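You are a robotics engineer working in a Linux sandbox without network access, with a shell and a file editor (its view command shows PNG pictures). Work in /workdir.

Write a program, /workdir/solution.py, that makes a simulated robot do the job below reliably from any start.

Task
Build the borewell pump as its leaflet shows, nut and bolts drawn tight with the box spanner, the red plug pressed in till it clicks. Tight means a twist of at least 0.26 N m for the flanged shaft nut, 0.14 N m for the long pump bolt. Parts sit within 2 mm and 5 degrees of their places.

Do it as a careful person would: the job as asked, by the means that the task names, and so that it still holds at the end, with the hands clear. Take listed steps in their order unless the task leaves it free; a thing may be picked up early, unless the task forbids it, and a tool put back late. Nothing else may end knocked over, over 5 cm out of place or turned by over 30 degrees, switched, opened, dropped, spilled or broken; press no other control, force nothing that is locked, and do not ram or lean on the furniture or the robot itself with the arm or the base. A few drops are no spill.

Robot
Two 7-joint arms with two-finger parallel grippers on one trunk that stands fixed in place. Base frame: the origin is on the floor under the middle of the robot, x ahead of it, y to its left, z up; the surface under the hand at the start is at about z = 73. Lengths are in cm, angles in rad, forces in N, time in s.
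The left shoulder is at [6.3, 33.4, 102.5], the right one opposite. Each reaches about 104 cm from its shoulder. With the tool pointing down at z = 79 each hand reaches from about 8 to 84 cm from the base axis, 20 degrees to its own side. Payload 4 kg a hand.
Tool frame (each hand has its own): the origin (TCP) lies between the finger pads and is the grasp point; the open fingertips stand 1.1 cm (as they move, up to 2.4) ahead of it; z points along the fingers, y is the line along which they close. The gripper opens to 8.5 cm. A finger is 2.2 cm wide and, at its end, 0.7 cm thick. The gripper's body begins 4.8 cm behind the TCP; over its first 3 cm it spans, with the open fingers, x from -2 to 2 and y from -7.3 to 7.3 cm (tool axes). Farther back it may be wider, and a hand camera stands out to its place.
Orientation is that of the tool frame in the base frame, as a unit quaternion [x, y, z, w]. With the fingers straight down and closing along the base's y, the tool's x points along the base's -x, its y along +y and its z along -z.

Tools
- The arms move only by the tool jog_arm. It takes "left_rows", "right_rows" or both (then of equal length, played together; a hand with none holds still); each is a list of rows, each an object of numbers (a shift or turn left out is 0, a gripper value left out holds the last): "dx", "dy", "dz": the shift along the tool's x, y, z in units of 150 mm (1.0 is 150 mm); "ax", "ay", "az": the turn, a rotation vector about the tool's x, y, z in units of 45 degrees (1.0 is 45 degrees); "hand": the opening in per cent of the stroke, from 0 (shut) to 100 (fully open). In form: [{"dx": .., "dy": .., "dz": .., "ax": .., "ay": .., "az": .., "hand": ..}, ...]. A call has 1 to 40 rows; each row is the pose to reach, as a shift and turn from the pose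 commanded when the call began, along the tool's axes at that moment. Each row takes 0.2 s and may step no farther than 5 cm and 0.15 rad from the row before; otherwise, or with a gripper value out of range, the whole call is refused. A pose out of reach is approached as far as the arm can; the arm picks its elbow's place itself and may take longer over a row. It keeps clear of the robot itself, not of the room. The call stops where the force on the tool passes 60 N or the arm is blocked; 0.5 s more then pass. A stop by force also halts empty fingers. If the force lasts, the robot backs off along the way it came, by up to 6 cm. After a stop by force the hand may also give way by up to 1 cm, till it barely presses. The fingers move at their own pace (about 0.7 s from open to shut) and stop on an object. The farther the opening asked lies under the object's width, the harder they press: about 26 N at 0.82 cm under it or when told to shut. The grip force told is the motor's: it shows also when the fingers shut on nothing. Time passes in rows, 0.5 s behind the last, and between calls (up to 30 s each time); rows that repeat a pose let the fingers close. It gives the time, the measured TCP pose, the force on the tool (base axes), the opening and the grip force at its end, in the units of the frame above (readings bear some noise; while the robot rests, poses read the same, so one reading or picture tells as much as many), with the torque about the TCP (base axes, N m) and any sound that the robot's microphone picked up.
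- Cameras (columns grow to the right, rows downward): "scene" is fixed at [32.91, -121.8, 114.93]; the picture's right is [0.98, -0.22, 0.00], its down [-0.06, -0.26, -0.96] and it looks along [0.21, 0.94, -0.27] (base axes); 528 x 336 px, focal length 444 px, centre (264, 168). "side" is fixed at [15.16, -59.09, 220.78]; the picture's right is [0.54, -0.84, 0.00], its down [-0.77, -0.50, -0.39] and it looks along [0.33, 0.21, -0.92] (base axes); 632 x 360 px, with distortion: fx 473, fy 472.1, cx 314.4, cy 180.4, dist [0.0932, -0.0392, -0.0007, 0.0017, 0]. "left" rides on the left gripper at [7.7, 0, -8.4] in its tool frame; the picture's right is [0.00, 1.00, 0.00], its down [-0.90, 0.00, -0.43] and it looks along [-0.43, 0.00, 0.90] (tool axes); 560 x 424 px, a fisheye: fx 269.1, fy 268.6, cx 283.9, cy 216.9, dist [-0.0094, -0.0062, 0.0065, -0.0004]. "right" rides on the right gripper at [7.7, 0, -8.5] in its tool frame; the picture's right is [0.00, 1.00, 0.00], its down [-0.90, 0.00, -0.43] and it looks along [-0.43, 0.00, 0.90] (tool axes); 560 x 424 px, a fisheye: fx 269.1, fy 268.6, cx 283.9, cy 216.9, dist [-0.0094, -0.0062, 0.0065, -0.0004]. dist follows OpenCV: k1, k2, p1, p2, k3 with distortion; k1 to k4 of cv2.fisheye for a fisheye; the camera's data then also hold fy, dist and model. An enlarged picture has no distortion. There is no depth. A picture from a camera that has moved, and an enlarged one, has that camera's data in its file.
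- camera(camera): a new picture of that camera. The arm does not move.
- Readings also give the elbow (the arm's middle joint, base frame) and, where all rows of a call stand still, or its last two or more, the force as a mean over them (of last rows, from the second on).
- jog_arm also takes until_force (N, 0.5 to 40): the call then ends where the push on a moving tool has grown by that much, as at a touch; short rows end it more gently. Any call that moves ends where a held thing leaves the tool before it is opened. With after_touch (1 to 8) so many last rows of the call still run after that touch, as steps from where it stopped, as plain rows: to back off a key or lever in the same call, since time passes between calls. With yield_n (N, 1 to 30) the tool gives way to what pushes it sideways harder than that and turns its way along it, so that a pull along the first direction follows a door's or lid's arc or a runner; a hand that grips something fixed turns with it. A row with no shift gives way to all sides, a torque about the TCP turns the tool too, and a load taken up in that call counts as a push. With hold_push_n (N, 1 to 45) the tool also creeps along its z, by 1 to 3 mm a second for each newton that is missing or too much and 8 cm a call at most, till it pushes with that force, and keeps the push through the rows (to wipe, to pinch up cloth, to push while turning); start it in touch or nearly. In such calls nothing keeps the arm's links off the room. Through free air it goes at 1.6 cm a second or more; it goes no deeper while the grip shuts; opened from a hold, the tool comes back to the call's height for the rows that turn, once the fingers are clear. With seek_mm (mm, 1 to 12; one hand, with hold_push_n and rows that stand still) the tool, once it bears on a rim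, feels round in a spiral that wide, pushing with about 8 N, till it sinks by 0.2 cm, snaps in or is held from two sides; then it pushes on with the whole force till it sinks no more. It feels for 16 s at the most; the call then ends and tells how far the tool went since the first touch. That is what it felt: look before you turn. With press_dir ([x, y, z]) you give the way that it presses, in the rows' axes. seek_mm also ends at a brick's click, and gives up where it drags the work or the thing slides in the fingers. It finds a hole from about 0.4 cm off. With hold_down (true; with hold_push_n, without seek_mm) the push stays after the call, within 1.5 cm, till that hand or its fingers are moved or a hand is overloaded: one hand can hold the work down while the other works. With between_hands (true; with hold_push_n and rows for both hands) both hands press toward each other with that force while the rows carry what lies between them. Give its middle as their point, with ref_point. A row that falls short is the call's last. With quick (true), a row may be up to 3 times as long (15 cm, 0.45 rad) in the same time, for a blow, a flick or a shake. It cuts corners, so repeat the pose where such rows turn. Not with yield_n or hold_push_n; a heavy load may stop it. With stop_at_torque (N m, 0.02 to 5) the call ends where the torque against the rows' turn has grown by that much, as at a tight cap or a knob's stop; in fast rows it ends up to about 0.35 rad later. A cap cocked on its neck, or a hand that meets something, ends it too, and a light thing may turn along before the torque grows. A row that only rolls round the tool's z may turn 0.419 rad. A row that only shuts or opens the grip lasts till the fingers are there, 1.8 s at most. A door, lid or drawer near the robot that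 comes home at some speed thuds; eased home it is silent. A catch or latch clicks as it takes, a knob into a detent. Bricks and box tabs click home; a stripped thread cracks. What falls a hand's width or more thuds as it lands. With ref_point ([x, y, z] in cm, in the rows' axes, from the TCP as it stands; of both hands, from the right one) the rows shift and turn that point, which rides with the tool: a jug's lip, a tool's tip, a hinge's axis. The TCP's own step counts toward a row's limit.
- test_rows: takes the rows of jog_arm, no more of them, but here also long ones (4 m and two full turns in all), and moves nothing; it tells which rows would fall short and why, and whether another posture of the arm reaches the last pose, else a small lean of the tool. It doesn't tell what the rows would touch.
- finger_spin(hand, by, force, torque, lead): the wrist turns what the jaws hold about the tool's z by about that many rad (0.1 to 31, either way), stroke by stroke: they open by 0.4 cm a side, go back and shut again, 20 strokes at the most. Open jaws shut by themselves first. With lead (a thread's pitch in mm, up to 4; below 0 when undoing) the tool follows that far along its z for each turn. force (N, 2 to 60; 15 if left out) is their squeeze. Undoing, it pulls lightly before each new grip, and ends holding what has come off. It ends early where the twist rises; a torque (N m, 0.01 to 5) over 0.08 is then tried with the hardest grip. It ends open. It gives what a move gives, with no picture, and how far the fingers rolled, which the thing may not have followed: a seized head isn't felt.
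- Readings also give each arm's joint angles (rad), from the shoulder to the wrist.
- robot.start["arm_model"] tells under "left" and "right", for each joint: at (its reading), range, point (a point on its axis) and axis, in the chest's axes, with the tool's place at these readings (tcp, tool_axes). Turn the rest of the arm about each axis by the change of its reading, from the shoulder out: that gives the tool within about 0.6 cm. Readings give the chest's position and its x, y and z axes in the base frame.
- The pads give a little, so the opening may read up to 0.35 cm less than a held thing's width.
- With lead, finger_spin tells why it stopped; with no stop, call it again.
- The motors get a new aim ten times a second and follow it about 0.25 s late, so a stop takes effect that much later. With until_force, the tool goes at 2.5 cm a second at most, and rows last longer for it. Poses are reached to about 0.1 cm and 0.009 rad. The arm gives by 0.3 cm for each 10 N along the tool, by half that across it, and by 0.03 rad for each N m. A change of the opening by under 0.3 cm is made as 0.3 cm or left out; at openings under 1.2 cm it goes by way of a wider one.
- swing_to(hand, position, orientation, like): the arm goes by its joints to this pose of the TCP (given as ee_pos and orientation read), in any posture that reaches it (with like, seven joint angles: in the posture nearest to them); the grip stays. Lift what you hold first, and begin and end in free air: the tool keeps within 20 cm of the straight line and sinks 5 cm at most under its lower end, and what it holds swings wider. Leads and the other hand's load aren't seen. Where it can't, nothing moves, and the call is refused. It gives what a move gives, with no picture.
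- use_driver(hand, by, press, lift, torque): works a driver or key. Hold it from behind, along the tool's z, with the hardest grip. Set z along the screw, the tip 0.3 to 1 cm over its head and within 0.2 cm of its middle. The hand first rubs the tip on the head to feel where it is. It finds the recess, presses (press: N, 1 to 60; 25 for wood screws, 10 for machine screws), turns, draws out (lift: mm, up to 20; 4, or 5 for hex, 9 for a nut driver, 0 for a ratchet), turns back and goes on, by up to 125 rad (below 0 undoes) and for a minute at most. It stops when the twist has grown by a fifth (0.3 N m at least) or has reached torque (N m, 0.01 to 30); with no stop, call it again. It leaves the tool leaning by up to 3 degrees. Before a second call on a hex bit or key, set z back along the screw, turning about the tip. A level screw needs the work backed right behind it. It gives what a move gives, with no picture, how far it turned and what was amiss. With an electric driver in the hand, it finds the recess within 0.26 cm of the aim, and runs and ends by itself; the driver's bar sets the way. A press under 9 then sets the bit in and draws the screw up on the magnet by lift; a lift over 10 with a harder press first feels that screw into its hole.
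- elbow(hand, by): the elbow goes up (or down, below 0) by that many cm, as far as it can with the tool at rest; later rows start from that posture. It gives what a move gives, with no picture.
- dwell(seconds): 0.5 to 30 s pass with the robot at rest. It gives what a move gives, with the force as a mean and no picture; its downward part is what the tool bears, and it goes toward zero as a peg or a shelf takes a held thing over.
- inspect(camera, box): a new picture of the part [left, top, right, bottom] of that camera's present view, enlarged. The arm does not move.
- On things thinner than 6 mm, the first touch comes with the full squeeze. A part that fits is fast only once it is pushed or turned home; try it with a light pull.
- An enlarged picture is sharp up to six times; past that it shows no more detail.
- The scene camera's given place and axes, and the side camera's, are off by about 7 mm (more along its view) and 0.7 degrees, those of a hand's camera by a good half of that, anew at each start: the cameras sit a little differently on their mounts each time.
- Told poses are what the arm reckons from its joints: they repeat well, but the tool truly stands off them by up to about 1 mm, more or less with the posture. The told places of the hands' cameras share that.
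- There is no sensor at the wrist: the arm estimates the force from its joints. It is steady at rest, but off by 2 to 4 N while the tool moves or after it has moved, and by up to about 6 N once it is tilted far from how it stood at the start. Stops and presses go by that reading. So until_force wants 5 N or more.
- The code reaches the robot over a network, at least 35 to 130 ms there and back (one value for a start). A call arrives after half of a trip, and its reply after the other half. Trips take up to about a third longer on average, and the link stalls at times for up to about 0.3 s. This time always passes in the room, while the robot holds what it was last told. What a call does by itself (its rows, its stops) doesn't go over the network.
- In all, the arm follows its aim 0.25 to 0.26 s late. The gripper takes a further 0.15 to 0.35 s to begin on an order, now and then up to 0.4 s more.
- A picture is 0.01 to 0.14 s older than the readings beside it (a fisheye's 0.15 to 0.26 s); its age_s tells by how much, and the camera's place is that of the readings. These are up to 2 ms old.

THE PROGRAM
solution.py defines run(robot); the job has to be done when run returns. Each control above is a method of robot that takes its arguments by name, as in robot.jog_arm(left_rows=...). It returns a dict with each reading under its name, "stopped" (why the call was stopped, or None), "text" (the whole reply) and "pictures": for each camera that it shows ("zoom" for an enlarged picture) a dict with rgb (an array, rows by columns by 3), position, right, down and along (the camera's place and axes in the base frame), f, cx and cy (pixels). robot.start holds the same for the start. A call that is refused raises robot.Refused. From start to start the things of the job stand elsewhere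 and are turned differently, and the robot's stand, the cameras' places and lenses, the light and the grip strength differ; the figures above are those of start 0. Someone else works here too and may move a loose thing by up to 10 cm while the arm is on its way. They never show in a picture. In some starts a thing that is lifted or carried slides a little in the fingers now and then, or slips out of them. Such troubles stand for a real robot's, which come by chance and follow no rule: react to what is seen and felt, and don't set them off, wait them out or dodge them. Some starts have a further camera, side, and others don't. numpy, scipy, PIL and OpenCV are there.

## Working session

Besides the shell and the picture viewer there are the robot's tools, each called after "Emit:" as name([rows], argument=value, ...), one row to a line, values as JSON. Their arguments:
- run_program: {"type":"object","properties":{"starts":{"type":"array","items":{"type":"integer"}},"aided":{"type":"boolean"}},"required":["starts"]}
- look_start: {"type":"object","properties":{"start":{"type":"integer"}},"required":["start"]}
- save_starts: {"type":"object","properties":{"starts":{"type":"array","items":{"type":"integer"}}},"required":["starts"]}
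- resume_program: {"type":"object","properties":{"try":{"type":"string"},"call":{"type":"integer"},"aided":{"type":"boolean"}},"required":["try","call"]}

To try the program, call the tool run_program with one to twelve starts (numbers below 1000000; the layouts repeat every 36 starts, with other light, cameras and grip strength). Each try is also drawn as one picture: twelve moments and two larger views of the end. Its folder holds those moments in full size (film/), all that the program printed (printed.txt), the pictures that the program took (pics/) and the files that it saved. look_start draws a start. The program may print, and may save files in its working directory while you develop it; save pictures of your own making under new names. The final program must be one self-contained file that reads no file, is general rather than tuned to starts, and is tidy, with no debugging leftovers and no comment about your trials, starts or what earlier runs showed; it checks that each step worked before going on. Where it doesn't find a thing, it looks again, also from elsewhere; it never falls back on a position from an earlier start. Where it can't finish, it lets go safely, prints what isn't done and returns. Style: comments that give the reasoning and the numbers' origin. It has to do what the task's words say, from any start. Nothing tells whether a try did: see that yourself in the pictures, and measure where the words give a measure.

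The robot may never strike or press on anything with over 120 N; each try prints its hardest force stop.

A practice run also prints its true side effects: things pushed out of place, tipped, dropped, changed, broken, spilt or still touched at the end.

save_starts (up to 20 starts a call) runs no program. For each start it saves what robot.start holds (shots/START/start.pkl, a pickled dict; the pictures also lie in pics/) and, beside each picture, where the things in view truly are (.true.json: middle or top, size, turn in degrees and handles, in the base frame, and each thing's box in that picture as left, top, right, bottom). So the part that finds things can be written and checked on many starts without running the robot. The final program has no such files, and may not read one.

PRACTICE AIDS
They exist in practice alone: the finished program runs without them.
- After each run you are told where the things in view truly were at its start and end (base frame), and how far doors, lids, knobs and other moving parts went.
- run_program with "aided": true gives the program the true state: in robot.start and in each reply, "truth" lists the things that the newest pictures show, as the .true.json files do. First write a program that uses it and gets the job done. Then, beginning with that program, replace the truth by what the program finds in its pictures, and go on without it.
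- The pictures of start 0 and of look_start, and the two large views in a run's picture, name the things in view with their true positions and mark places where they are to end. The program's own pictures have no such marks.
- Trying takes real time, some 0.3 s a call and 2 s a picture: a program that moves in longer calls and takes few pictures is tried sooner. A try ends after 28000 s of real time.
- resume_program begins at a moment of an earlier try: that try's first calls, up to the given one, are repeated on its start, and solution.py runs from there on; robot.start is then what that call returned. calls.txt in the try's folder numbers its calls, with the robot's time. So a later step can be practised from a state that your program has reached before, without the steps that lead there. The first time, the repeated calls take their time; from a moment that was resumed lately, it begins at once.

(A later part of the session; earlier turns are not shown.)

```bash
cd /workdir && cat src/h_arm.py src/h_picker.py
```

```text
# ---------------------------------------------------------------- moving among the things

EASY = 60 * DEG  # Turned so far from straight out, a leaning hand keeps the wrist clear of its limits.
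HOVER = 6.0  # The hand looks at a thing from this far over its grasp.
ABOUT = 125 * DEG  # A hand that leans away from its camera is turned so far; then the arm has reach to spare.


class Arm(Hand):
    """A hand that finds its way through the room, with or without a load."""

    def __init__(self, robot, side, room):
        super().__init__(robot, side)
        self.room = room
        self.load = None  # What the fingers hold, with its pose in the tool frame.
        self.taken = None  # The same thing as it stood before it was picked up.
        self.held = 0.0  # The jaws' opening on it.
        self.shunned = []  # Poses that have just failed.

    def body(self, pose, points):
        """The given points of the tool, and the underside of the forearm, at this pose."""
        wrist = pose.p - WRIST * pose.R[:, 2]
        line = wrist + np.outer(np.arange(0, FOREARM, 1.2), unit(self.shoulder - wrist))
        across = unit(np.cross(self.shoulder - wrist, UP))
        return np.vstack([pose(points)] + [line + 4 * side * across - 5.5 * UP for side in (-1, 0, 1)])

    def awkward(self, pose):
        """A cost for the arm's posture at a pose; infinite out of reach."""
        bend = self.bend(pose)
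        if bend is None:
            return math.inf
        turn = (self.heading(pose) - self.bearing(pose.p)) * self.inward
        easy = EASY if pose.R[2, 0] > -0.15 else ABOUT
        failures = sum(math.dist(pose.p, other.p) < 8 and (pose.R * other.R).sum() > 2.85 for other in self.shunned)
        return abs(turn - easy) + 5 * max(0.4 - bend, 0) + 10 * max(abs(turn) - easy - 35 * DEG, 0) + 6 * failures

    def station(self, bearing, distance, height=35.0):
        """The tool pose for a picture straight down, from a place given from the shoulder."""
        eye = self.shoulder + distance * level(bearing)
        return self.aimed(np.r_[eye[:2], self.room.table + height], bearing + EASY * self.inward)

    def facing(self, point, distance, turn, lean):
        """The tool pose whose camera has a point in the middle of its picture, this far off."""
        R = hand_axes(self.bearing(point) + turn * self.inward, lean)
        return Pose(point - R @ self.mount([0, 0, distance]), R)

    def vantages(self, thing, point, distance):
        """Two tool poses with a free view of a thing: one as steep and close as can be, and one
        that sees it from some 40 degrees off that."""
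        tops, points, free = self.room.heights(1.0, 1.0, thing), hand_skin(STROKE), []
        for extra, lean, turn in itertools.product((0, 5, 12, 22), (25, 40, 55, 70, -10), range(-90, 121, 30)):
            pose = self.facing(point, distance + extra, turn * DEG, lean * DEG)
            if self.awkward(pose) < 4 and self.room.shortfall(tops, self.body(pose, points)) <= 0:
                ray = pose.R @ self.mount.R[:, 2]
                hidden = self.room.shortfall(tops, point - np.outer(np.arange(3, distance, 0.5), ray)) > 0
                free.append((extra + 2 * self.awkward(pose) + 30 * hidden, ray, pose))
        if not free:
            raise Blocked(f'the {thing.kind.name} lies where the camera cannot go')
        _, steep, first = min(free, key=lambda way: way[0] + 20 * math.acos(min(-way[1][2], 1)))
        return first, min(free, key=lambda way: way[0] + 60 * abs(way[1] @ steep - math.cos(40 * DEG)))[2]

    @property
    def berth(self):
        """A pose out to the arm's own side, clear of the work and of the other arm."""
        return self.station(-20 * DEG * self.inward, 45, 42)

    def route(self, start, goal, opening, load, but=None, test=None):
        """Poses from start to goal that keep 1.5 cm from everything `but` one thing, and pass over
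        the tallest loose part anywhere, since these may have been moved. None if they are not
        well within reach, or fail the given test of that."""
        points = hand_skin(opening)
        if load is not None:
            points = np.vstack([points, load.hull])
        # Where the straight way is out of reach, it bows in toward the shoulder or backs out
        # toward the wrist; as a last resort it passes things closely, and slowly.
        bows = [(0, 0), (6, 0), (12, 0), (20, 0), (0, 12), (0, 20)]
        maps = {margin: self.room.heights(margin, HEAD.height + 1.2, but) for margin in (1.5, 0.4)}
        for (margin, tops), (inward, back) in itertools.product(maps.items(), bows):
            corners = [start, *(end.moved(-inward * level(self.bearing(end.p)) - back * end.R[:, 2] * [1, 1, 0])
                                for end in (start, goal) if inward or back), goal]
            line = [start] + [pose for a, b in zip(corners, corners[1:]) for pose in self.glide(a, b, 2.0)]
            need = np.array([pose.p[2] + self.room.shortfall(tops, self.body(pose, points)) for pose in line])
            # A load stays as low as it may, so that it has not far to fall.
            need = np.maximum(need, [pose.p[2] for pose in line] if load is None else min(start.p[2], goal.p[2]))
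            need = np.maximum(need, np.maximum(np.r_[need[1:], 0], np.r_[0, need[:-1]]))
            need[0], need[-1] = max(need[0], start.p[2]), max(need[-1], goal.p[2])
            need = np.minimum(np.maximum.accumulate(need), np.maximum.accumulate(need[::-1])[::-1])
            stops = [start] + [pose.moved((z - pose.p[2]) * UP) for pose, z in zip(line, need)] + [goal]
            if test(stops) if test else all(self.bend(pose) is not None for pose in stops[1:]):
                # The repeated poses at both ends let the lagging arm finish rising before it sets off.
                return [pose for a, b in zip(stops, stops[1:])
                        for pose in self.glide(a, b, 1 + margin) + [b] * (a is start or b is stops[-2])]
        return None

    def aloft(self, pose):
        """The pose brought high up and out to the arm's own side, with the same axes toward the arm."""
        bearing = -30 * DEG * self.inward
        R = about_z(bearing - self.bearing(pose.p)) @ pose.R
        for distance in (50, 44, 38, 32):
            place = self.shoulder + distance * level(bearing) + WRIST * R[:, 2]
            high = Pose([*place[:2], self.room.table + 33], R)
            if self.bend(high):
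                return high
        return self.berth

    def unwind(self, goal):
        """Over many moves the arm lets its elbow sink to one side or its wrist flip over, till
        joints run to their ends. High over everything it swings back to a plain posture."""
        self.carry(self.route(self.pose, self.aloft(self.pose), self.width, self.load) or [])
        if self.pose.p[2] > self.room.table + 28:
            self.swing(self.posture(self.aloft(goal), self.posture(goal)))

    @property
    def wound(self):
        """Whether the arm has drifted far from the plain posture for its pose."""
        _, shoulder, elbow, _, roll, bend, _ = self.joints
        odd = shoulder < -0.1 or abs(elbow) > 1.3 or abs(roll) > 1.9 or bend < 0
        return odd and np.abs(self.posture(self.pose) - self.joints).max() > 1.0

    def travel(self, goal, opening=None):
        """Goes to a pose by a clear way, in a posture that can also go on down from there."""
        for onward in ([goal.moved(-HOVER * UP)], [], [], []):
            way = self.pose, goal, max(self.width, opening or 0), self.load
            poses = self.route(*way) or self.route(*way, test=self.reaches)
            if poses is None:
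                break
            if not self.reaches(poses + onward):
                self.unwind(goal)
            elif not self.carry(poses, opening):
                self.ease(self.pose.moved(4 * UP), 1.0)
            elif onward and self.load is None and self.wound:
                print('   wound', self.joints.round(2))
                self.unwind(goal)
            else:
                return
        self.shunned.append(goal)
        raise Blocked('there is no clear way for the arm')

    def carry(self, poses, opening=None, **options):
        """Plays the poses, and notices when the jaws close in on where the load was."""
        arrived = self.follow(poses, opening, **options)
        if self.load is not None and (self.said('left the tool') or self.width < self.held - 0.5):
            self.load = None
            self.room.dropped.add(self.taken.kind)
            self.room.things.append(self.taken)  # The first place to look for it is where it came from.
            raise Slipped(f'the {self.taken.kind.name} keeps slipping out of the fingers')
        return arrived

    def ease(self, goal, step=0.3, **options):
        return self.carry(self.glide(self.pose, goal, step), **options)

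    def delivery(self, held, target, period):
        """The easiest tool pose that brings a held thing to its target, or to one that looks the same."""
        poses = [target @ Pose([0, 0, 0], about_z(turn)) @ held.inv()
                 for turn in np.arange(0, 2 * math.pi - 0.01, period or 5 * DEG)]
        return min(poses, key=self.awkward)

    def upright(self, target, period):
        """The tool pose that puts the load at the target, with the least turn about its axis
        that makes the two agree but for multiples of `period`."""
        pose = self.pose @ self.load.pose
        turn = (target.inv() @ Pose(pose.p, swing_onto(pose.R[:, 2], UP) @ pose.R)).yaw
        if period:
            turn -= wrap(turn, period)
        return target @ Pose([0, 0, 0], about_z(turn)) @ self.load.pose.inv()

    def lower(self, goal, force=10):
        """Brings the load over its goal and down, till it touches; gives how far it is short."""
        load = self.load.pose
        self.ease(goal.moved(((self.pose @ load).p[2] - (goal @ load).p[2]) * UP), 1.0)
        self.ease(goal, until_force=force)
        print('   short %.2f' % ((self.measured @ load).p[2] - (goal @ load).p[2]), self.force)
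        return (self.measured @ load).p[2] - (goal @ load).p[2]

    def caught(self):
        """A light pull tells whether the load has taken on its thread; the arm gives 2 mm at 7 N."""
        start = self.pose
        free = self.ease(start.moved(0.45 * UP), 0.1, until_force=7)
        print('   pull', free, self.force, self.measured.p[2] - start.p[2])
        if not free:
            self.ease(start)
        return not free

    def let_go(self, place, **state):
        """Opens the jaws round the load, which now stands at this place."""
        kind, self.load = self.load.kind, None
        self.grip(self.held + (0.6 if kind in (WASHER, BOLT) else 1.0))  # These two have walls close by.
        self.room.things.append(Thing(kind, place, **state))
        return self.room.things[-1]


# ---------------------------------------------------------------- taking hold of things

SIDEWAYS = np.arange(-45, 61, 5) * DEG  # The leans at which the hand clears the table.


def grasp_at(thing, heading, lean):
    """The tool pose whose pads take the thing, their lowest corners at its `floor` height."""
    R = swing_onto(UP, thing.pose.R[:, 2]) @ hand_axes(heading, lean)
    back = np.clip(1.3 * math.sin(lean), -0.65, 0.65)  # Leaning pads hold more of a low wall near their lower edge.
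    point = thing.pose([0, 0, thing.kind.floor + (1.1 - abs(back)) * abs(math.sin(lean))])
    return Pose(point - R @ [-back, 0, fingertip(thing.kind.width)], R)


def next_tilts(thing):
    """One grasp tilts a thing by 100 degrees at the most, so one that is upside down goes by
    way of its side. The squat ones right themselves from 30 degrees."""
    return np.array([90] if thing.pose.tilt > 140 * DEG else [0] if thing.kind in LONG else [0, 15, 30]) * DEG


class Picker(Arm):
    """An arm that picks things up, stands them upright and pushes them along."""

    def grasps(self, thing, leans):
        """The clear grasps of an upright thing, each with its cost; the first leans are best."""
        kind, points, found = thing.kind, grasp_skin(thing.kind.width), []
        # The bolts stand close together, but one that is brushed merely tips in its hole.
        maps = [self.room.heights(margin, -0.6, thing) for margin in (-0.3 if kind is BOLT else 0.15, 0.5, 1.0, 2.0)]
        if kind in (NUT, SPANNER):  # The pads go on two flats.
            headings = thing.pose.yaw + np.arange(0, 6.2, kind.period)
        else:
            headings = self.bearing(thing.pose.p) + np.arange(-160, 161, 10) * DEG
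        for (rank, lean), heading in itertools.product(enumerate(leans), headings):
            grasp = grasp_at(thing, heading, lean * DEG)
            cost = (self.awkward(grasp) + self.awkward(grasp.moved(HOVER * UP))) / 2 + 0.5 * rank
            if cost < math.inf:
                tight = sum(self.room.shortfall(tops, self.body(grasp, points)) > 0 for tops in maps)
                if tight < len(maps):
                    found.append((cost + 0.4 * tight ** 2, grasp))
        return sorted(found, key=lambda way: way[0])

    def can_carry(self, thing, grasp, width, goal):
        """Whether there are ways to the grasp, and on from there with the thing."""
        return (self.route(grasp, goal, width, Thing(thing.kind, grasp.inv() @ thing.pose), thing)
                and self.route(self.berth, grasp.moved(HOVER * UP), width + GAPE, None, thing))

    def plan_grasp(self, thing, leans, target):
        """The best grasp from which the thing can be brought to the target, or None."""
        kind, plans = thing.kind, self.grasps(thing, leans)

        def delivery(grasp):
            return self.delivery(grasp.inv() @ thing.pose, target, kind.period)

        if kind is HEAD:  # Its lugs leave only two ways to set it down.
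            plans.sort(key=lambda plan: plan[0] + self.awkward(delivery(plan[1])))
        for cost, grasp in plans[:20]:
            if self.can_carry(thing, grasp, kind.width, delivery(grasp)):
                print('   plan', kind.name, 'cost %.1f lean %.0f turn %.0f' % (cost, math.asin(grasp.R[2, 0]) / DEG, (self.heading(grasp) - self.bearing(grasp.p)) / DEG))
                return grasp
        return None

    def holds(self, thing):
        """The clear grasps by which a thing can be moved, each with its width. They close level
        and square to its axis, so that leaning the hand tilts the thing by as much."""
        kind, axis = thing.kind, thing.pose.R[:, 2]
        if not thing.tipped:
            return [(grasp, kind.width) for _, grasp in self.grasps(thing, (20, 10, 30, 0, 40, 45, 50, -15, -30, 55, -40))]
        maps, points = [self.room.heights(margin, 0, thing) for margin in (0.1, 0.6)], thing.pose(kind.points)
        headings = (math.atan2(axis[1], axis[0]) + np.array([0, math.pi]) if abs(axis[2]) < 0.98
                    else thing.pose.yaw + np.arange(0, 360, 15) * DEG)
        swept, found = np.vstack([points - down * UP for down in range(4)]), []
        for z, width in kind.waists:
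            waist, fingers = thing.pose([0, 0, z]), grasp_skin(width)
            for heading, lean, share in itertools.product(headings, SIDEWAYS, (1, 0.6)):
                # The waist lies as far within the pads' edges as the ground allows.
                deep = share * min(1.1, (waist[2] - points[:, 2].min() - 0.1) / (math.cos(lean) + abs(math.sin(lean))))
                R = hand_axes(heading, lean)
                grasp = Pose(waist + R @ [(1.1 - deep) * np.clip(3 * lean, -1, 1), 0, deep - fingertip(width)], R)
                cost = self.awkward(grasp) + self.awkward(grasp.moved(HOVER * UP)) + 3 * (1 - share)
                if cost < math.inf and self.room.shortfall(maps[0], self.body(grasp, fingers)) <= 0:
                    x, y, ahead = grasp.inv()(swept).T
                    if not ((np.abs(x) < 1.2) & (np.abs(y) > width / 2 + 0.25) & (ahead < fingertip(width) + 0.1)).any():
                        found.append((cost + 5 * (self.room.shortfall(maps[1], self.body(grasp, fingers)) > 0), grasp, width))
        return [way[1:] for way in sorted(found, key=lambda way: way[0])]

    def tiltings(self, thing, tilts):
        """The ways to bring a thing to one of these tilts: grasp, width and the hand's last lean."""
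        holds = self.holds(thing)
        for tilt in tilts:
            ways = []
            for (grasp, width), sign in itertools.product(holds, (1, -1) if tilt else (1,)):
                out, axis = np.cross(UP, grasp.R[:, 1]), thing.pose.R[:, 2]
                lean = math.asin(grasp.R[2, 0])
                last = lean + wrap(math.atan2(axis @ out, axis[2]) - sign * tilt)
                # A bolt cannot be stood on the table; it has to come upright in the grip that it is fitted with.
                if SIDEWAYS[0] <= last <= (-25 * DEG if thing.kind is BOLT and not tilt else SIDEWAYS[-1]):
                    # The best grasps come first, but so do leans well within their range.
                    cost = thing.tipped * max(abs(lean - 0.15), abs(last - 0.15)) + 0.01 * len(ways)
                    ways.append((cost + 0.05 * self.awkward(grasp), grasp, width, last))
            yield from (way[1:] for way in sorted(ways, key=lambda way: way[0])[:12])

    def plan_turn(self, thing, spots):
        """A grasp, its width and the tool pose that sets the thing down on one of these spots:
        upright, or else so that the next grasp gets it on. None if there is no such way."""
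        room, kind = self.room, thing.kind
        tops = room.heights(1.5, 0, thing)
        for grasp, width, lean in self.tiltings(thing, [*next_tilts(thing), thing.pose.tilt]):
            load, fingers, ends = Thing(kind, grasp.inv() @ thing.pose), grasp_skin(width), 0
            for spot, turn in itertools.product(spots, (90, 60, 120, -90, 30, 0)):
                R = hand_axes(self.bearing(spot) + turn * DEG * self.inward, lean)
                laid = Thing(kind, kind.resting(spot + 0.05 * UP, R @ load.pose.R))
                place = laid.pose @ load.pose.inv()
                place = place.moved(max(room.table + 0.15 - place(fingers)[:, 2].min(), 0) * UP)
                if (ends < 3 and self.awkward(place) < 4
                        and room.shortfall(tops, np.vstack([self.body(place, fingers), laid.hull + UP])) <= 0
                        and (not laid.tipped or any(self.tiltings(laid, next_tilts(laid))))):
                    if self.can_carry(thing, grasp, width, place):
                        print('   turn', self.side, kind.name, 'tilt %.0f -> %.0f' % (thing.pose.tilt / DEG, laid.pose.tilt / DEG), 'lean %.0f -> %.0f' % (math.asin(grasp.R[2, 0]) / DEG, lean / DEG), 'head %.0f' % (self.heading(grasp) / DEG), 'turn', turn, 'at', spot[:2], 'drop %.1f' % ((place @ load.pose).p[2] - laid.pose.p[2]))
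                        return grasp, width, place
                    ends += 1  # After three places in vain, it is the grasp that leaves no way.
        return None

    def take(self, thing, grasp, width):
        """Goes down to the grasp and shuts the jaws; False if they do not close on the thing."""
        kind = thing.kind
        self.travel(grasp.moved(HOVER * UP), width + GAPE)
        # An opening 0.9 cm under the width gives the full squeeze.
        if self.move(grasp, 0.5, until_force=10) and abs(self.grip(max(width - 0.9, 0)) - width) < 0.3:
            pose = self.pose.inv() @ thing.pose
            self.load = Thing(kind, pose.moved(-pose([0, 0, kind.floor]) * [0, 1, 0]))  # The jaws centre it.
            self.taken, self.held = thing, self.width
            self.room.things.remove(thing)
            return True
        print('   missed', self.width, self.pose.beyond(grasp)[:3])
        self.shunned.append(grasp)
        self.grip(width + GAPE)
        self.shift(HOVER * UP)
        return False

    def set_down(self, place):
        """Stands the load on the table, with the tool at this pose."""
        self.travel(place.moved(UP))
        self.ease(place, until_force=8)
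        thing = self.let_go(self.pose @ self.load.pose, loose=True)
        thing.begun, thing.perched = True, thing.kind is SPANNER and not thing.tipped
        self.shift(HOVER * UP)

    def turn(self, thing, grasp, width, place):
        if self.take(thing, grasp, width):
            self.set_down(place)

    def can_push(self, start, goal, tops):
        """Whether the shut hand has room and reach for this straight push, and for the ways to and from it."""
        if not all((self.bend(pose) or 0) > 0.3 and abs(self.heading(pose) - self.bearing(pose.p)) < 150 * DEG
                   for pose in (start, goal)):
            return False
        return (all(self.room.shortfall(tops, self.body(pose, FIST)) <= 0 for pose in [start] + self.glide(start, goal, 1.5))
                and self.route(self.berth, start, 0, None) and self.route(goal, self.berth, 0, None))

    def push(self, thing, start, shift):
        self.travel(start, 0)
        self.shift(shift, 0.5, until_force=15)
        thing.pose = thing.pose.moved((self.pose.p - start.p - RUN_UP * unit(shift)) * [1, 1, 0])
        thing.begun = True

    def retire(self):
        """Puts back whatever the hand still holds, and goes out of the way."""
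        if self.load:
            self.set_down(self.taken.pose @ self.load.pose.inv())
        self.travel(self.berth)
```

```bash
cd /workdir && cat src/i_finder.py src/i_fitter.py
```

```text
# ---------------------------------------------------------------- finding the parts

SEEN = 0.4  # Fits that score less than this are not trusted: true ones reach 0.55 to 0.8.
SURE = 0.6  # A part that scores less may lie otherwise than was thought.
# Where the camera goes for a round of pictures, as bearing (degrees) and distance from the shoulder.
STATIONS = ((0, 48), (22, 66), (45, 45), (-10, 32), (-38, 52), (-20, 68), (3, 68))
PIVOT = 8.5  # The survey finds a fallen bolt by its middle and the spanner by its handle: both lie this far up.


def guesses_at(thing, tilt, table):
    """The poses that a thing may have near its place, if it rests at this tilt."""
    kind = thing.kind
    if kind in LONG:  # The survey tells a bolt's line well, though not which end is which.
        turns = np.arange(-6, 7, 1.5) if kind is BOLT else np.arange(0, 180, 4)
        return [thing.pose.turned(about_z((end + turn) * DEG), thing.pose([0, 0, PIVOT]))
                for end in (0, 180) for turn in turns if tilt >= 90]
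    turns = np.arange(0, 360, 6 if tilt >= 90 else 20) if tilt % 180 else np.arange(0, max(kind.period / DEG, 1), 10)
    # The head rolls till one of its lugs is on the table; the nut lies on a flat.
    rolls = {(HEAD, 90): (-32, -16, 0, 16, 32, 90), (HEAD, 124): (-30, 0, 30), (NUT, 116): (30,)}.get((kind, tilt), (0,))
    place = np.r_[thing.middle[:2], thing.pose.p[2] if thing.perched and tilt < 90 else table]
    return [kind.resting(place, about_z(turn * DEG) @ spin([0, tilt * DEG, 0]) @ about_z(roll * DEG))
            for turn in turns for roll in rolls]


def attitude(views, thing, table):
    """The best fit to two pictures among all the ways in which a thing can lie."""
    kind, shape, fits = thing.kind, thing.kind.shape, []
    spread = leeway([0.3, 0.3, 0.02], [3, 3, 4])
    for tilt in (0, 20, *kind.rests):
        found = sorted((slide(views[0], shape, pose, 2.5, spread) for pose in guesses_at(thing, tilt, table)),
                       key=lambda pair: -pair[0])
        tried = []
        for _, pose in found:
            if len(tried) < 4 and all(np.linalg.norm(pose.beyond(other)[3:]) > 25 * DEG for other in tried):
                tried.append(pose)
                pose = refine(views[:1], shape, pose, spread, 0.15).pose
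                # How far along the first line of sight it lies shows in the second picture.
                along = leeway([0.02, 0.02, 0.5], 0, swing_onto(UP, unit(views[0].cam.p - pose.p)))
                pose = locate(views[1], shape, [pose.nudged(along[:, 2] * k) for k in range(-2, 4)], 0.15, along, 1).pose
                pose = refine(views, shape, pose, leeway(0.2, 5), 0.12).pose
                score = np.mean([refine([view], shape, pose, leeway(0.04, 0.5)).score for view in views])
                # Of two fits that match as well, the one that explains more edges is the true one.
                fits.append(((score - 0.3) * sum(len(view.edge_points(shape, pose)[0]) for view in views), Fit(pose, score)))
    print('   study', kind.name, ' '.join('%.0f:%.2f:%.0f' % (fit.pose.tilt / DEG, fit.score, m) for m, fit in sorted(fits, key=lambda pair: -pair[0])[:5]))
    return max(fits, key=lambda pair: pair[0])[1]


class Finder:
    """Keeps track of the things on the table, with the camera of the right arm. That arm does
    the work: only it reaches over the pump with the fingers down."""

    def __init__(self, robot):
        self.robot, self.room = robot, Room()
        self.hand, self.left = Picker(robot, 'right', self.room), Picker(robot, 'left', self.room)
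        self.wanted = [VALVE, *[BOWL] * 4, HEAD, *[IMPELLER] * 4, POPPET, PLUG, WASHER, SLEEVE, NUT,
                       BOLT, BOLT, SPANNER]
        self.base = self.rack = None
        self.tours = 0

    def tour(self):
        """A round of pictures; each round is taken from places a little off those of the last."""
        turn, rise = ((0, 0), (7, 3), (-7, 0))[self.tours % 3]
        self.tours += 1
        views = []
        for bearing, distance in STATIONS:
            self.hand.travel(self.hand.station((bearing + turn) * DEG, distance - rise, 35 + rise), STROKE)
            views.append(self.hand.look())
        return views

    def set_up(self):
        """Finds what is fixed to the table, sets the camera by the base, and finds the parts."""
        views = self.tour()
        survey = Survey(views, self.room.table)
        self.room.things = [survey.fixture(kind) for kind in (BASE, LEAFLET)]
        self.base = calibrate(self.hand, self.room.things[0].pose)
        self.room.table = self.base.p[2]
        for view in views:
            view.cam = view.told @ self.hand.fix
        survey = Survey(views, self.room.table)
        self.room.edge = survey.edge
        self.room.things = [Thing(BASE, self.base), survey.fixture(LEAFLET)]
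        for thing in self.room.things:
            survey.claim(thing)
        rack = survey.fixture(RACK)
        handles = survey.sightings(SPANNER, lift=0.4, least=0.1)
        survey.claim(rack)
        tray = survey.fixture(TRAY)
        washers = survey.sightings(WASHER, lift=1.5)
        if not handles or not washers:
            raise Trouble('the spanner or the washer is nowhere to be seen')
        # Rack and tray look alike from both ends; the spanner and the washer tell which is which.
        for thing, mark, end in ((rack, handles[0], -1), (tray, washers[0], 1)):
            if thing.pose.inv()(mark.p)[1] * end < 0:
                thing.pose = thing.pose @ Pose([0, 0, 0], about_z(math.pi))
        self.rack = rack.pose
        perches = [(SPANNER, handles[0]), (WASHER, washers[0]), (NUT, tray.pose @ Pose([0, -2.5, 1.2])),
                   *[(BOLT, rack.pose @ Pose([0, y, 0.4])) for y in (1.7, 6.2)]]
        self.room.things += [rack, tray] + [Thing(kind, pose, loose=True, perched=True) for kind, pose in perches]
        self.take_stock(survey)

    def take_stock(self, survey, refuted=()):
        """Finds the parts that lie on the table, bar at places where a close look has found none."""
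        self.room.things = [thing for thing in self.room.things if thing.perched or not thing.loose]
        for thing in self.room.things:
            survey.claim(thing)
        for search, kind in itertools.product((survey.standing, survey.fallen), dict.fromkeys(self.wanted)):
            missing = self.wanted.count(kind) - len(self.spare(kind))
            wrong = [thing.middle[:2] for thing in refuted if thing.kind is kind]
            found = [Thing(kind, pose, loose=True) for pose in search(kind, missing + len(wrong))] if missing else []
            for thing in [thing for thing in found if all(math.dist(thing.middle[:2], p) > 1.5 for p in wrong)][:missing]:
                self.room.things.append(thing)
                survey.claim(thing)
        print('   stock', [(t.kind.name[:4] + '~' * int(t.tipped), *t.middle[:2].round(1)) for t in self.room.things if t.loose and not t.perched])

    def spare(self, kind):
        return [thing for thing in self.room.things if thing.kind is kind and thing.loose]

    def examine(self, thing):
        """Measures an upright thing from close by, and gives the score of the fit."""
        kind, pose = thing.kind, thing.pose
        yaw = 8 if kind.period else 0
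        if kind is BOLT:  # It leans in its hole.
            view = self.hand.look([pose([0, 0, 8]), pose([0, 0, kind.face])], 1.6)
            spread = leeway([0.15, 0.15, 0.1], [2, 2, yaw], pivot=2 * UP)
        else:
            view = self.hand.look(pose([0, 0, kind.face]), max(kind.bulk[:2]) + kind.radius + 1.5)
            spread = leeway([0.3, 0.3, 0.1], [kind is SPANNER, kind is SPANNER, yaw])
        view.screen = RACK.shape, self.rack
        fit = locate(view, kind.shape, kind.turnings(pose, 30), 1.4, spread, 7)
        if fit.score > SEEN:  # One picture tells depth poorly, but the height that it stands at is known.
            ray = fit.pose([0, 0, kind.face]) - view.cam.p
            thing.pose = fit.pose.moved(ray * (pose.p[2] - fit.pose.p[2]) / ray[2])
        return fit.score

    def study(self, thing):
        """Finds how a thing lies, from two sides; False if it is not there."""
        kind, views = thing.kind, []
        middle, size = (thing.pose([0, 0, PIVOT]), PIVOT) if kind in LONG else (thing.middle, kind.radius + kind.bulk[1])
        for pose in self.hand.vantages(thing, middle, 16 + size):
            self.hand.travel(pose, STROKE)
            views.append(self.hand.look(middle, size + 2.5))
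        fit = attitude(views, thing, self.room.table)
        if fit.score > SEEN - 0.05:
            # Heights are the least sure of all; so what is near the table, or near its perch, rests on that.
            low = fit.pose(kind.points)[:, 2].min()
            thing.perched &= abs(fit.pose.p[2] - thing.pose.p[2]) < 0.5 and fit.pose.tilt < 30 * DEG
            sink = fit.pose.p[2] - thing.pose.p[2] if thing.perched else (low - self.room.table) * (low < self.room.table + 0.25)
            thing.pose = fit.pose.moved(-sink * UP)
        return fit.score > SEEN - 0.05


# ---------------------------------------------------------------- taking the parts

def measure_load(views, kind, pose, heading):
    """Finds how a load sits in the fingers: it may have slid down between the pads, or swung
    about them. Gives its pose in the room, or None if it does not show."""
    shape, axes, pivot = TUBE if kind is SPANNER else kind.shape, about_z(heading), pose.R[:, 2] * (kind.floor + 0.7)
    shift, span = ([0.2, 0.05, 0.3], 2.2) if kind in LONG else ([0.4, 0.1, 0.3], 0.7)
    spread, swings = leeway(shift, [2, 5, 5 if kind.period else 0], axes, pivot), (-3, 0, 3)
    if kind is NUT:  # Too little of it shows to tell so much; but held by two flats, it stays as it was taken.
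        spread, swings = leeway([0.06, 0.06, 0.3], [1, 1.5, 5], axes, pivot), (0,)
    pose = locate(views[0], shape, [pose.moved(-slid * UP) for slid in (1.05, 0.7, 0, 0.35, -0.35)], span, spread, 3).pose
    if kind is HEAD:  # Held by its round neck, it may have turned.
        pose = locate(views[0], shape, kind.turnings(pose, 12), 0.2, spread, 3).pose
    # A swing shows only in a few edges, so the first fit is tried against swung ones.
    swung = [pose.turned(spin(axes[:, 1] * swing * DEG), pose.p + pivot) for swing in (range(-7, 8) if kind is BOLT else swings)]
    if kind is BOLT:  # The sharper picture tells the tip from the other end of the thread.
        tip = leeway(0.01, [2, 5, 0], axes, pivot)
        swung = [locate(views[-1], shape, swung, 0.2, tip, 6).pose]
    fit = refine(views, shape, locate(views[0], shape, swung, 0.3 * (kind is not BOLT), spread, 3).pose, spread, 0.06)
    return fit.pose if fit.score > SEEN else None


class Fitter(Finder):
    """Takes the parts, after pushing them free or standing them up where that is needed."""

    def open_spots(self, thing, avoid=None):
        """Places in easy reach, those first that are farthest from all things and from the table's edge."""
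        others = [block for other in self.room.things if other is not thing for block in other.blocks]
        spots = [np.r_[(self.hand.shoulder + distance * level(bearing * DEG))[:2], self.room.table]
                 for distance in range(36, 61, 4) for bearing in range(-40, 60, 6)]
        spots = [spot for spot in spots if avoid is None or math.dist(spot, avoid) > 20]
        return sorted(spots, key=lambda spot: 0.1 * np.linalg.norm(spot - thing.middle) - min(
            self.room.inside(spot) - 3, 9, *[outside(pose.inv()(spot), bulk) for pose, bulk in others]))[:12]

    def plan_push(self, thing):
        """The arm, first pose and shift of a push that brings a part to where a hand can take it."""
        kind, room, arms = thing.kind, self.room, (self.left, self.hand)
        near, clear = (room.heights(margin, -0.6, thing) for margin in (0.25, 0.7))
        points, starts, foot, ways = grasp_skin(kind.width), list(pushes(kind)), np.r_[thing.middle[:2], room.table], []
        for heading in np.arange(0, 360, 10) * DEG:
            ends = []
            for length in range(3, 20, 2):
                end = Thing(kind, Pose(foot + length * level(heading)))
                if room.shortfall(near, end.pose(outline(kind.bulk, -0.4))) > 0 or room.inside(end.pose.p) < 4:
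                    break
                grasps = [(arm, grasp_at(end, arm.bearing(end.pose.p) + turn * DEG * arm.inward, 45 * DEG))
                          for arm in arms for turn in range(-20, 61, 10)]
                count = sum(room.shortfall(tops, arm.body(grasp, points)) <= 0 for arm, grasp in grasps
                            if arm.awkward(grasp.moved(HOVER * UP)) < math.inf for tops in (near, clear))
                # Where no single push will do, the next best is one out of the rack's lee.
                lee = max(10 - outside(self.rack.inv()(end.pose.p), RACK.bulk), 0)
                ends.append((length + (-3 * min(count, 5) if count else 30 + 4 * lee), length))
            ways += [(cost, length, heading) for cost, length in sorted(ends)[:2]]
        tries = [(cost + extra, length, heading, tops) for cost, length, heading in ways for extra, tops in ((0, clear), (15, near))]
        for _, length, heading, tops in sorted(tries, key=lambda way: way[0]):
            for start, arm in itertools.product(starts, arms):
                start, shift = Pose(foot, about_z(heading)) @ start, (length + RUN_UP) * level(heading)
                if arm.can_push(start, start.moved(shift), tops):
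                    print('   push', arm.side, kind.name, thing.pose.p, round(heading / DEG), length, start.R[:, 2], start.R[:, 0], tops is clear, '%.0f' % _)
                    return arm, start, shift
        raise Trouble(f'the {kind.name} cannot be reached')

    @contextlib.contextmanager
    def using(self, arm):
        """The left arm comes in only while the right one keeps to its own side."""
        if arm is self.left:
            self.hand.retire()
            arm.swing(arm.posture(arm.berth))
        try:
            yield arm
        finally:
            if arm is self.left:
                arm.retire()

    def bring_out(self, thing):
        """Gets a thing a step nearer to standing upright in the open, with either arm. If neither
        can take it, the parts around it are cleared away, and failing that it is pushed."""
        crowd = [other for other in self.room.things if other.loose and not other.perched and other is not thing
                 and other.kind not in LONG and math.dist(other.middle, thing.middle) < 16]
        for part, arm in itertools.product([thing, *crowd], (self.hand, self.left)):
            if part is not thing and arm is self.hand and not self.study(part):
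                return self.room.things.remove(part)
            plan = arm.plan_turn(part, self.open_spots(part, thing.middle if part is not thing else None))
            if plan:
                with self.using(arm):
                    return arm.turn(part, *plan)
        arm, start, shift = self.plan_push(thing)
        with self.using(arm):
            return arm.push(thing, start, shift)

    def confirm(self, thing, grasp):
        """Takes a close look at a thing, first from over its grasp; False if it is not there."""
        hand, kind, score = self.hand, thing.kind, 0
        if grasp:
            hand.travel(grasp.moved(HOVER * UP), kind.width + GAPE)
            score = self.examine(thing)
        if kind in LONG and not thing.tipped:  # In the rack it can hardly be missed, so the jaws get one try anyway.
            return score > SEEN or not hand.shunned
        return (score > SURE and kind not in self.room.dropped) or self.study(thing)

    def handle(self, thing, leans, target):
        """Takes a thing so that it can be fitted, or else turns or pushes it toward that."""
        hand, kind = self.hand, thing.kind
        if not thing.tipped:
            grasp, width = hand.plan_grasp(thing, leans, target), kind.width
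        else:
            grasp, width, _ = next(hand.tiltings(thing, [0] if kind is BOLT else []), (None, 0, 0))
        if grasp:
            hand.take(thing, grasp, width)
        elif kind is BOLT and not thing.tipped:
            raise Trouble('the bolt cannot be got out of the rack')
        else:
            self.bring_out(thing)

    def fetch(self, kind, leans, target):
        """Finds a part of this kind and takes hold of it."""
        hand, refuted = self.hand, []
        for _ in range(16):
            spare = sorted(self.spare(kind), key=lambda thing: np.linalg.norm(thing.pose.p - hand.shoulder))
            spare = [thing for thing in spare if thing.begun] or spare
            if not spare:
                self.take_stock(Survey(self.tour(), self.room.table), refuted)
                continue
            # Those that are hard to get at are left till last; by then there is more room.
            plans = ((thing, hand.plan_grasp(thing, leans, target)) for thing in spare if not thing.tipped)
            thing, grasp = next((plan for plan in plans if plan[1]), (spare[0], None))
            try:
                if self.confirm(thing, grasp):
                    self.handle(thing, leans, target)
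                else:
                    self.room.things.remove(thing)
                    refuted.append(thing)
                    self.take_stock(Survey(self.tour(), self.room.table), refuted)
            except Blocked:
                if hand.load:
                    raise
            if hand.load:
                hand.shunned.clear()
                return
        raise Trouble(f'the {kind.name} could not be found and taken')

    # ------------------------------------------------------------ measuring in the hand

    def sight(self, over, shape, guesses):
        """Holds the load just short of the tool pose `over`, and measures it and a mark of the
        given shape in one picture, so that the camera's own errors drop out. Gives the mark's
        pose; its turn is measured too if there are several guesses at that."""
        hand, kind = self.hand, self.hand.load.kind
        for aside in (0, 1.5, -1.5):  # If the load does not show, it is tried against another background.
            back = about_z(hand.heading(over)) @ [max(kind.radius, 1) + 1.2, aside, 0]
            hand.travel(over.moved(-back))
            held = hand.pose @ hand.load.pose
            if kind in LONG:  # One picture for its whole length, and a sharper one for its tip and the mark.
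                views = [hand.look([held.p, held([0, 0, kind.floor])], 2.0),
                         hand.look([held.p + back - 2.4 * UP, held.p + back, held([0, 0, 1.5])], 1.5)]
            else:
                views = [hand.look(held([0, 0, kind.height / 4]) + 0.3 * back, max(kind.bulk[:2]) + kind.radius + 2.5)]
            held = measure_load(views, kind, held, hand.heading(hand.pose))
            if held:
                break
        else:
            raise Trouble(f'the {kind.name} does not show in the fingers')
        hand.load.pose = hand.pose.inv() @ held
        views[-1].screen = kind.shape, held
        spread = leeway([0.1, 0.1, 0.06], [0, 0, 5 * (len(guesses) > 1)])
        return locate(views[-1], shape, guesses, 0.4, spread, len(guesses)).pose
```

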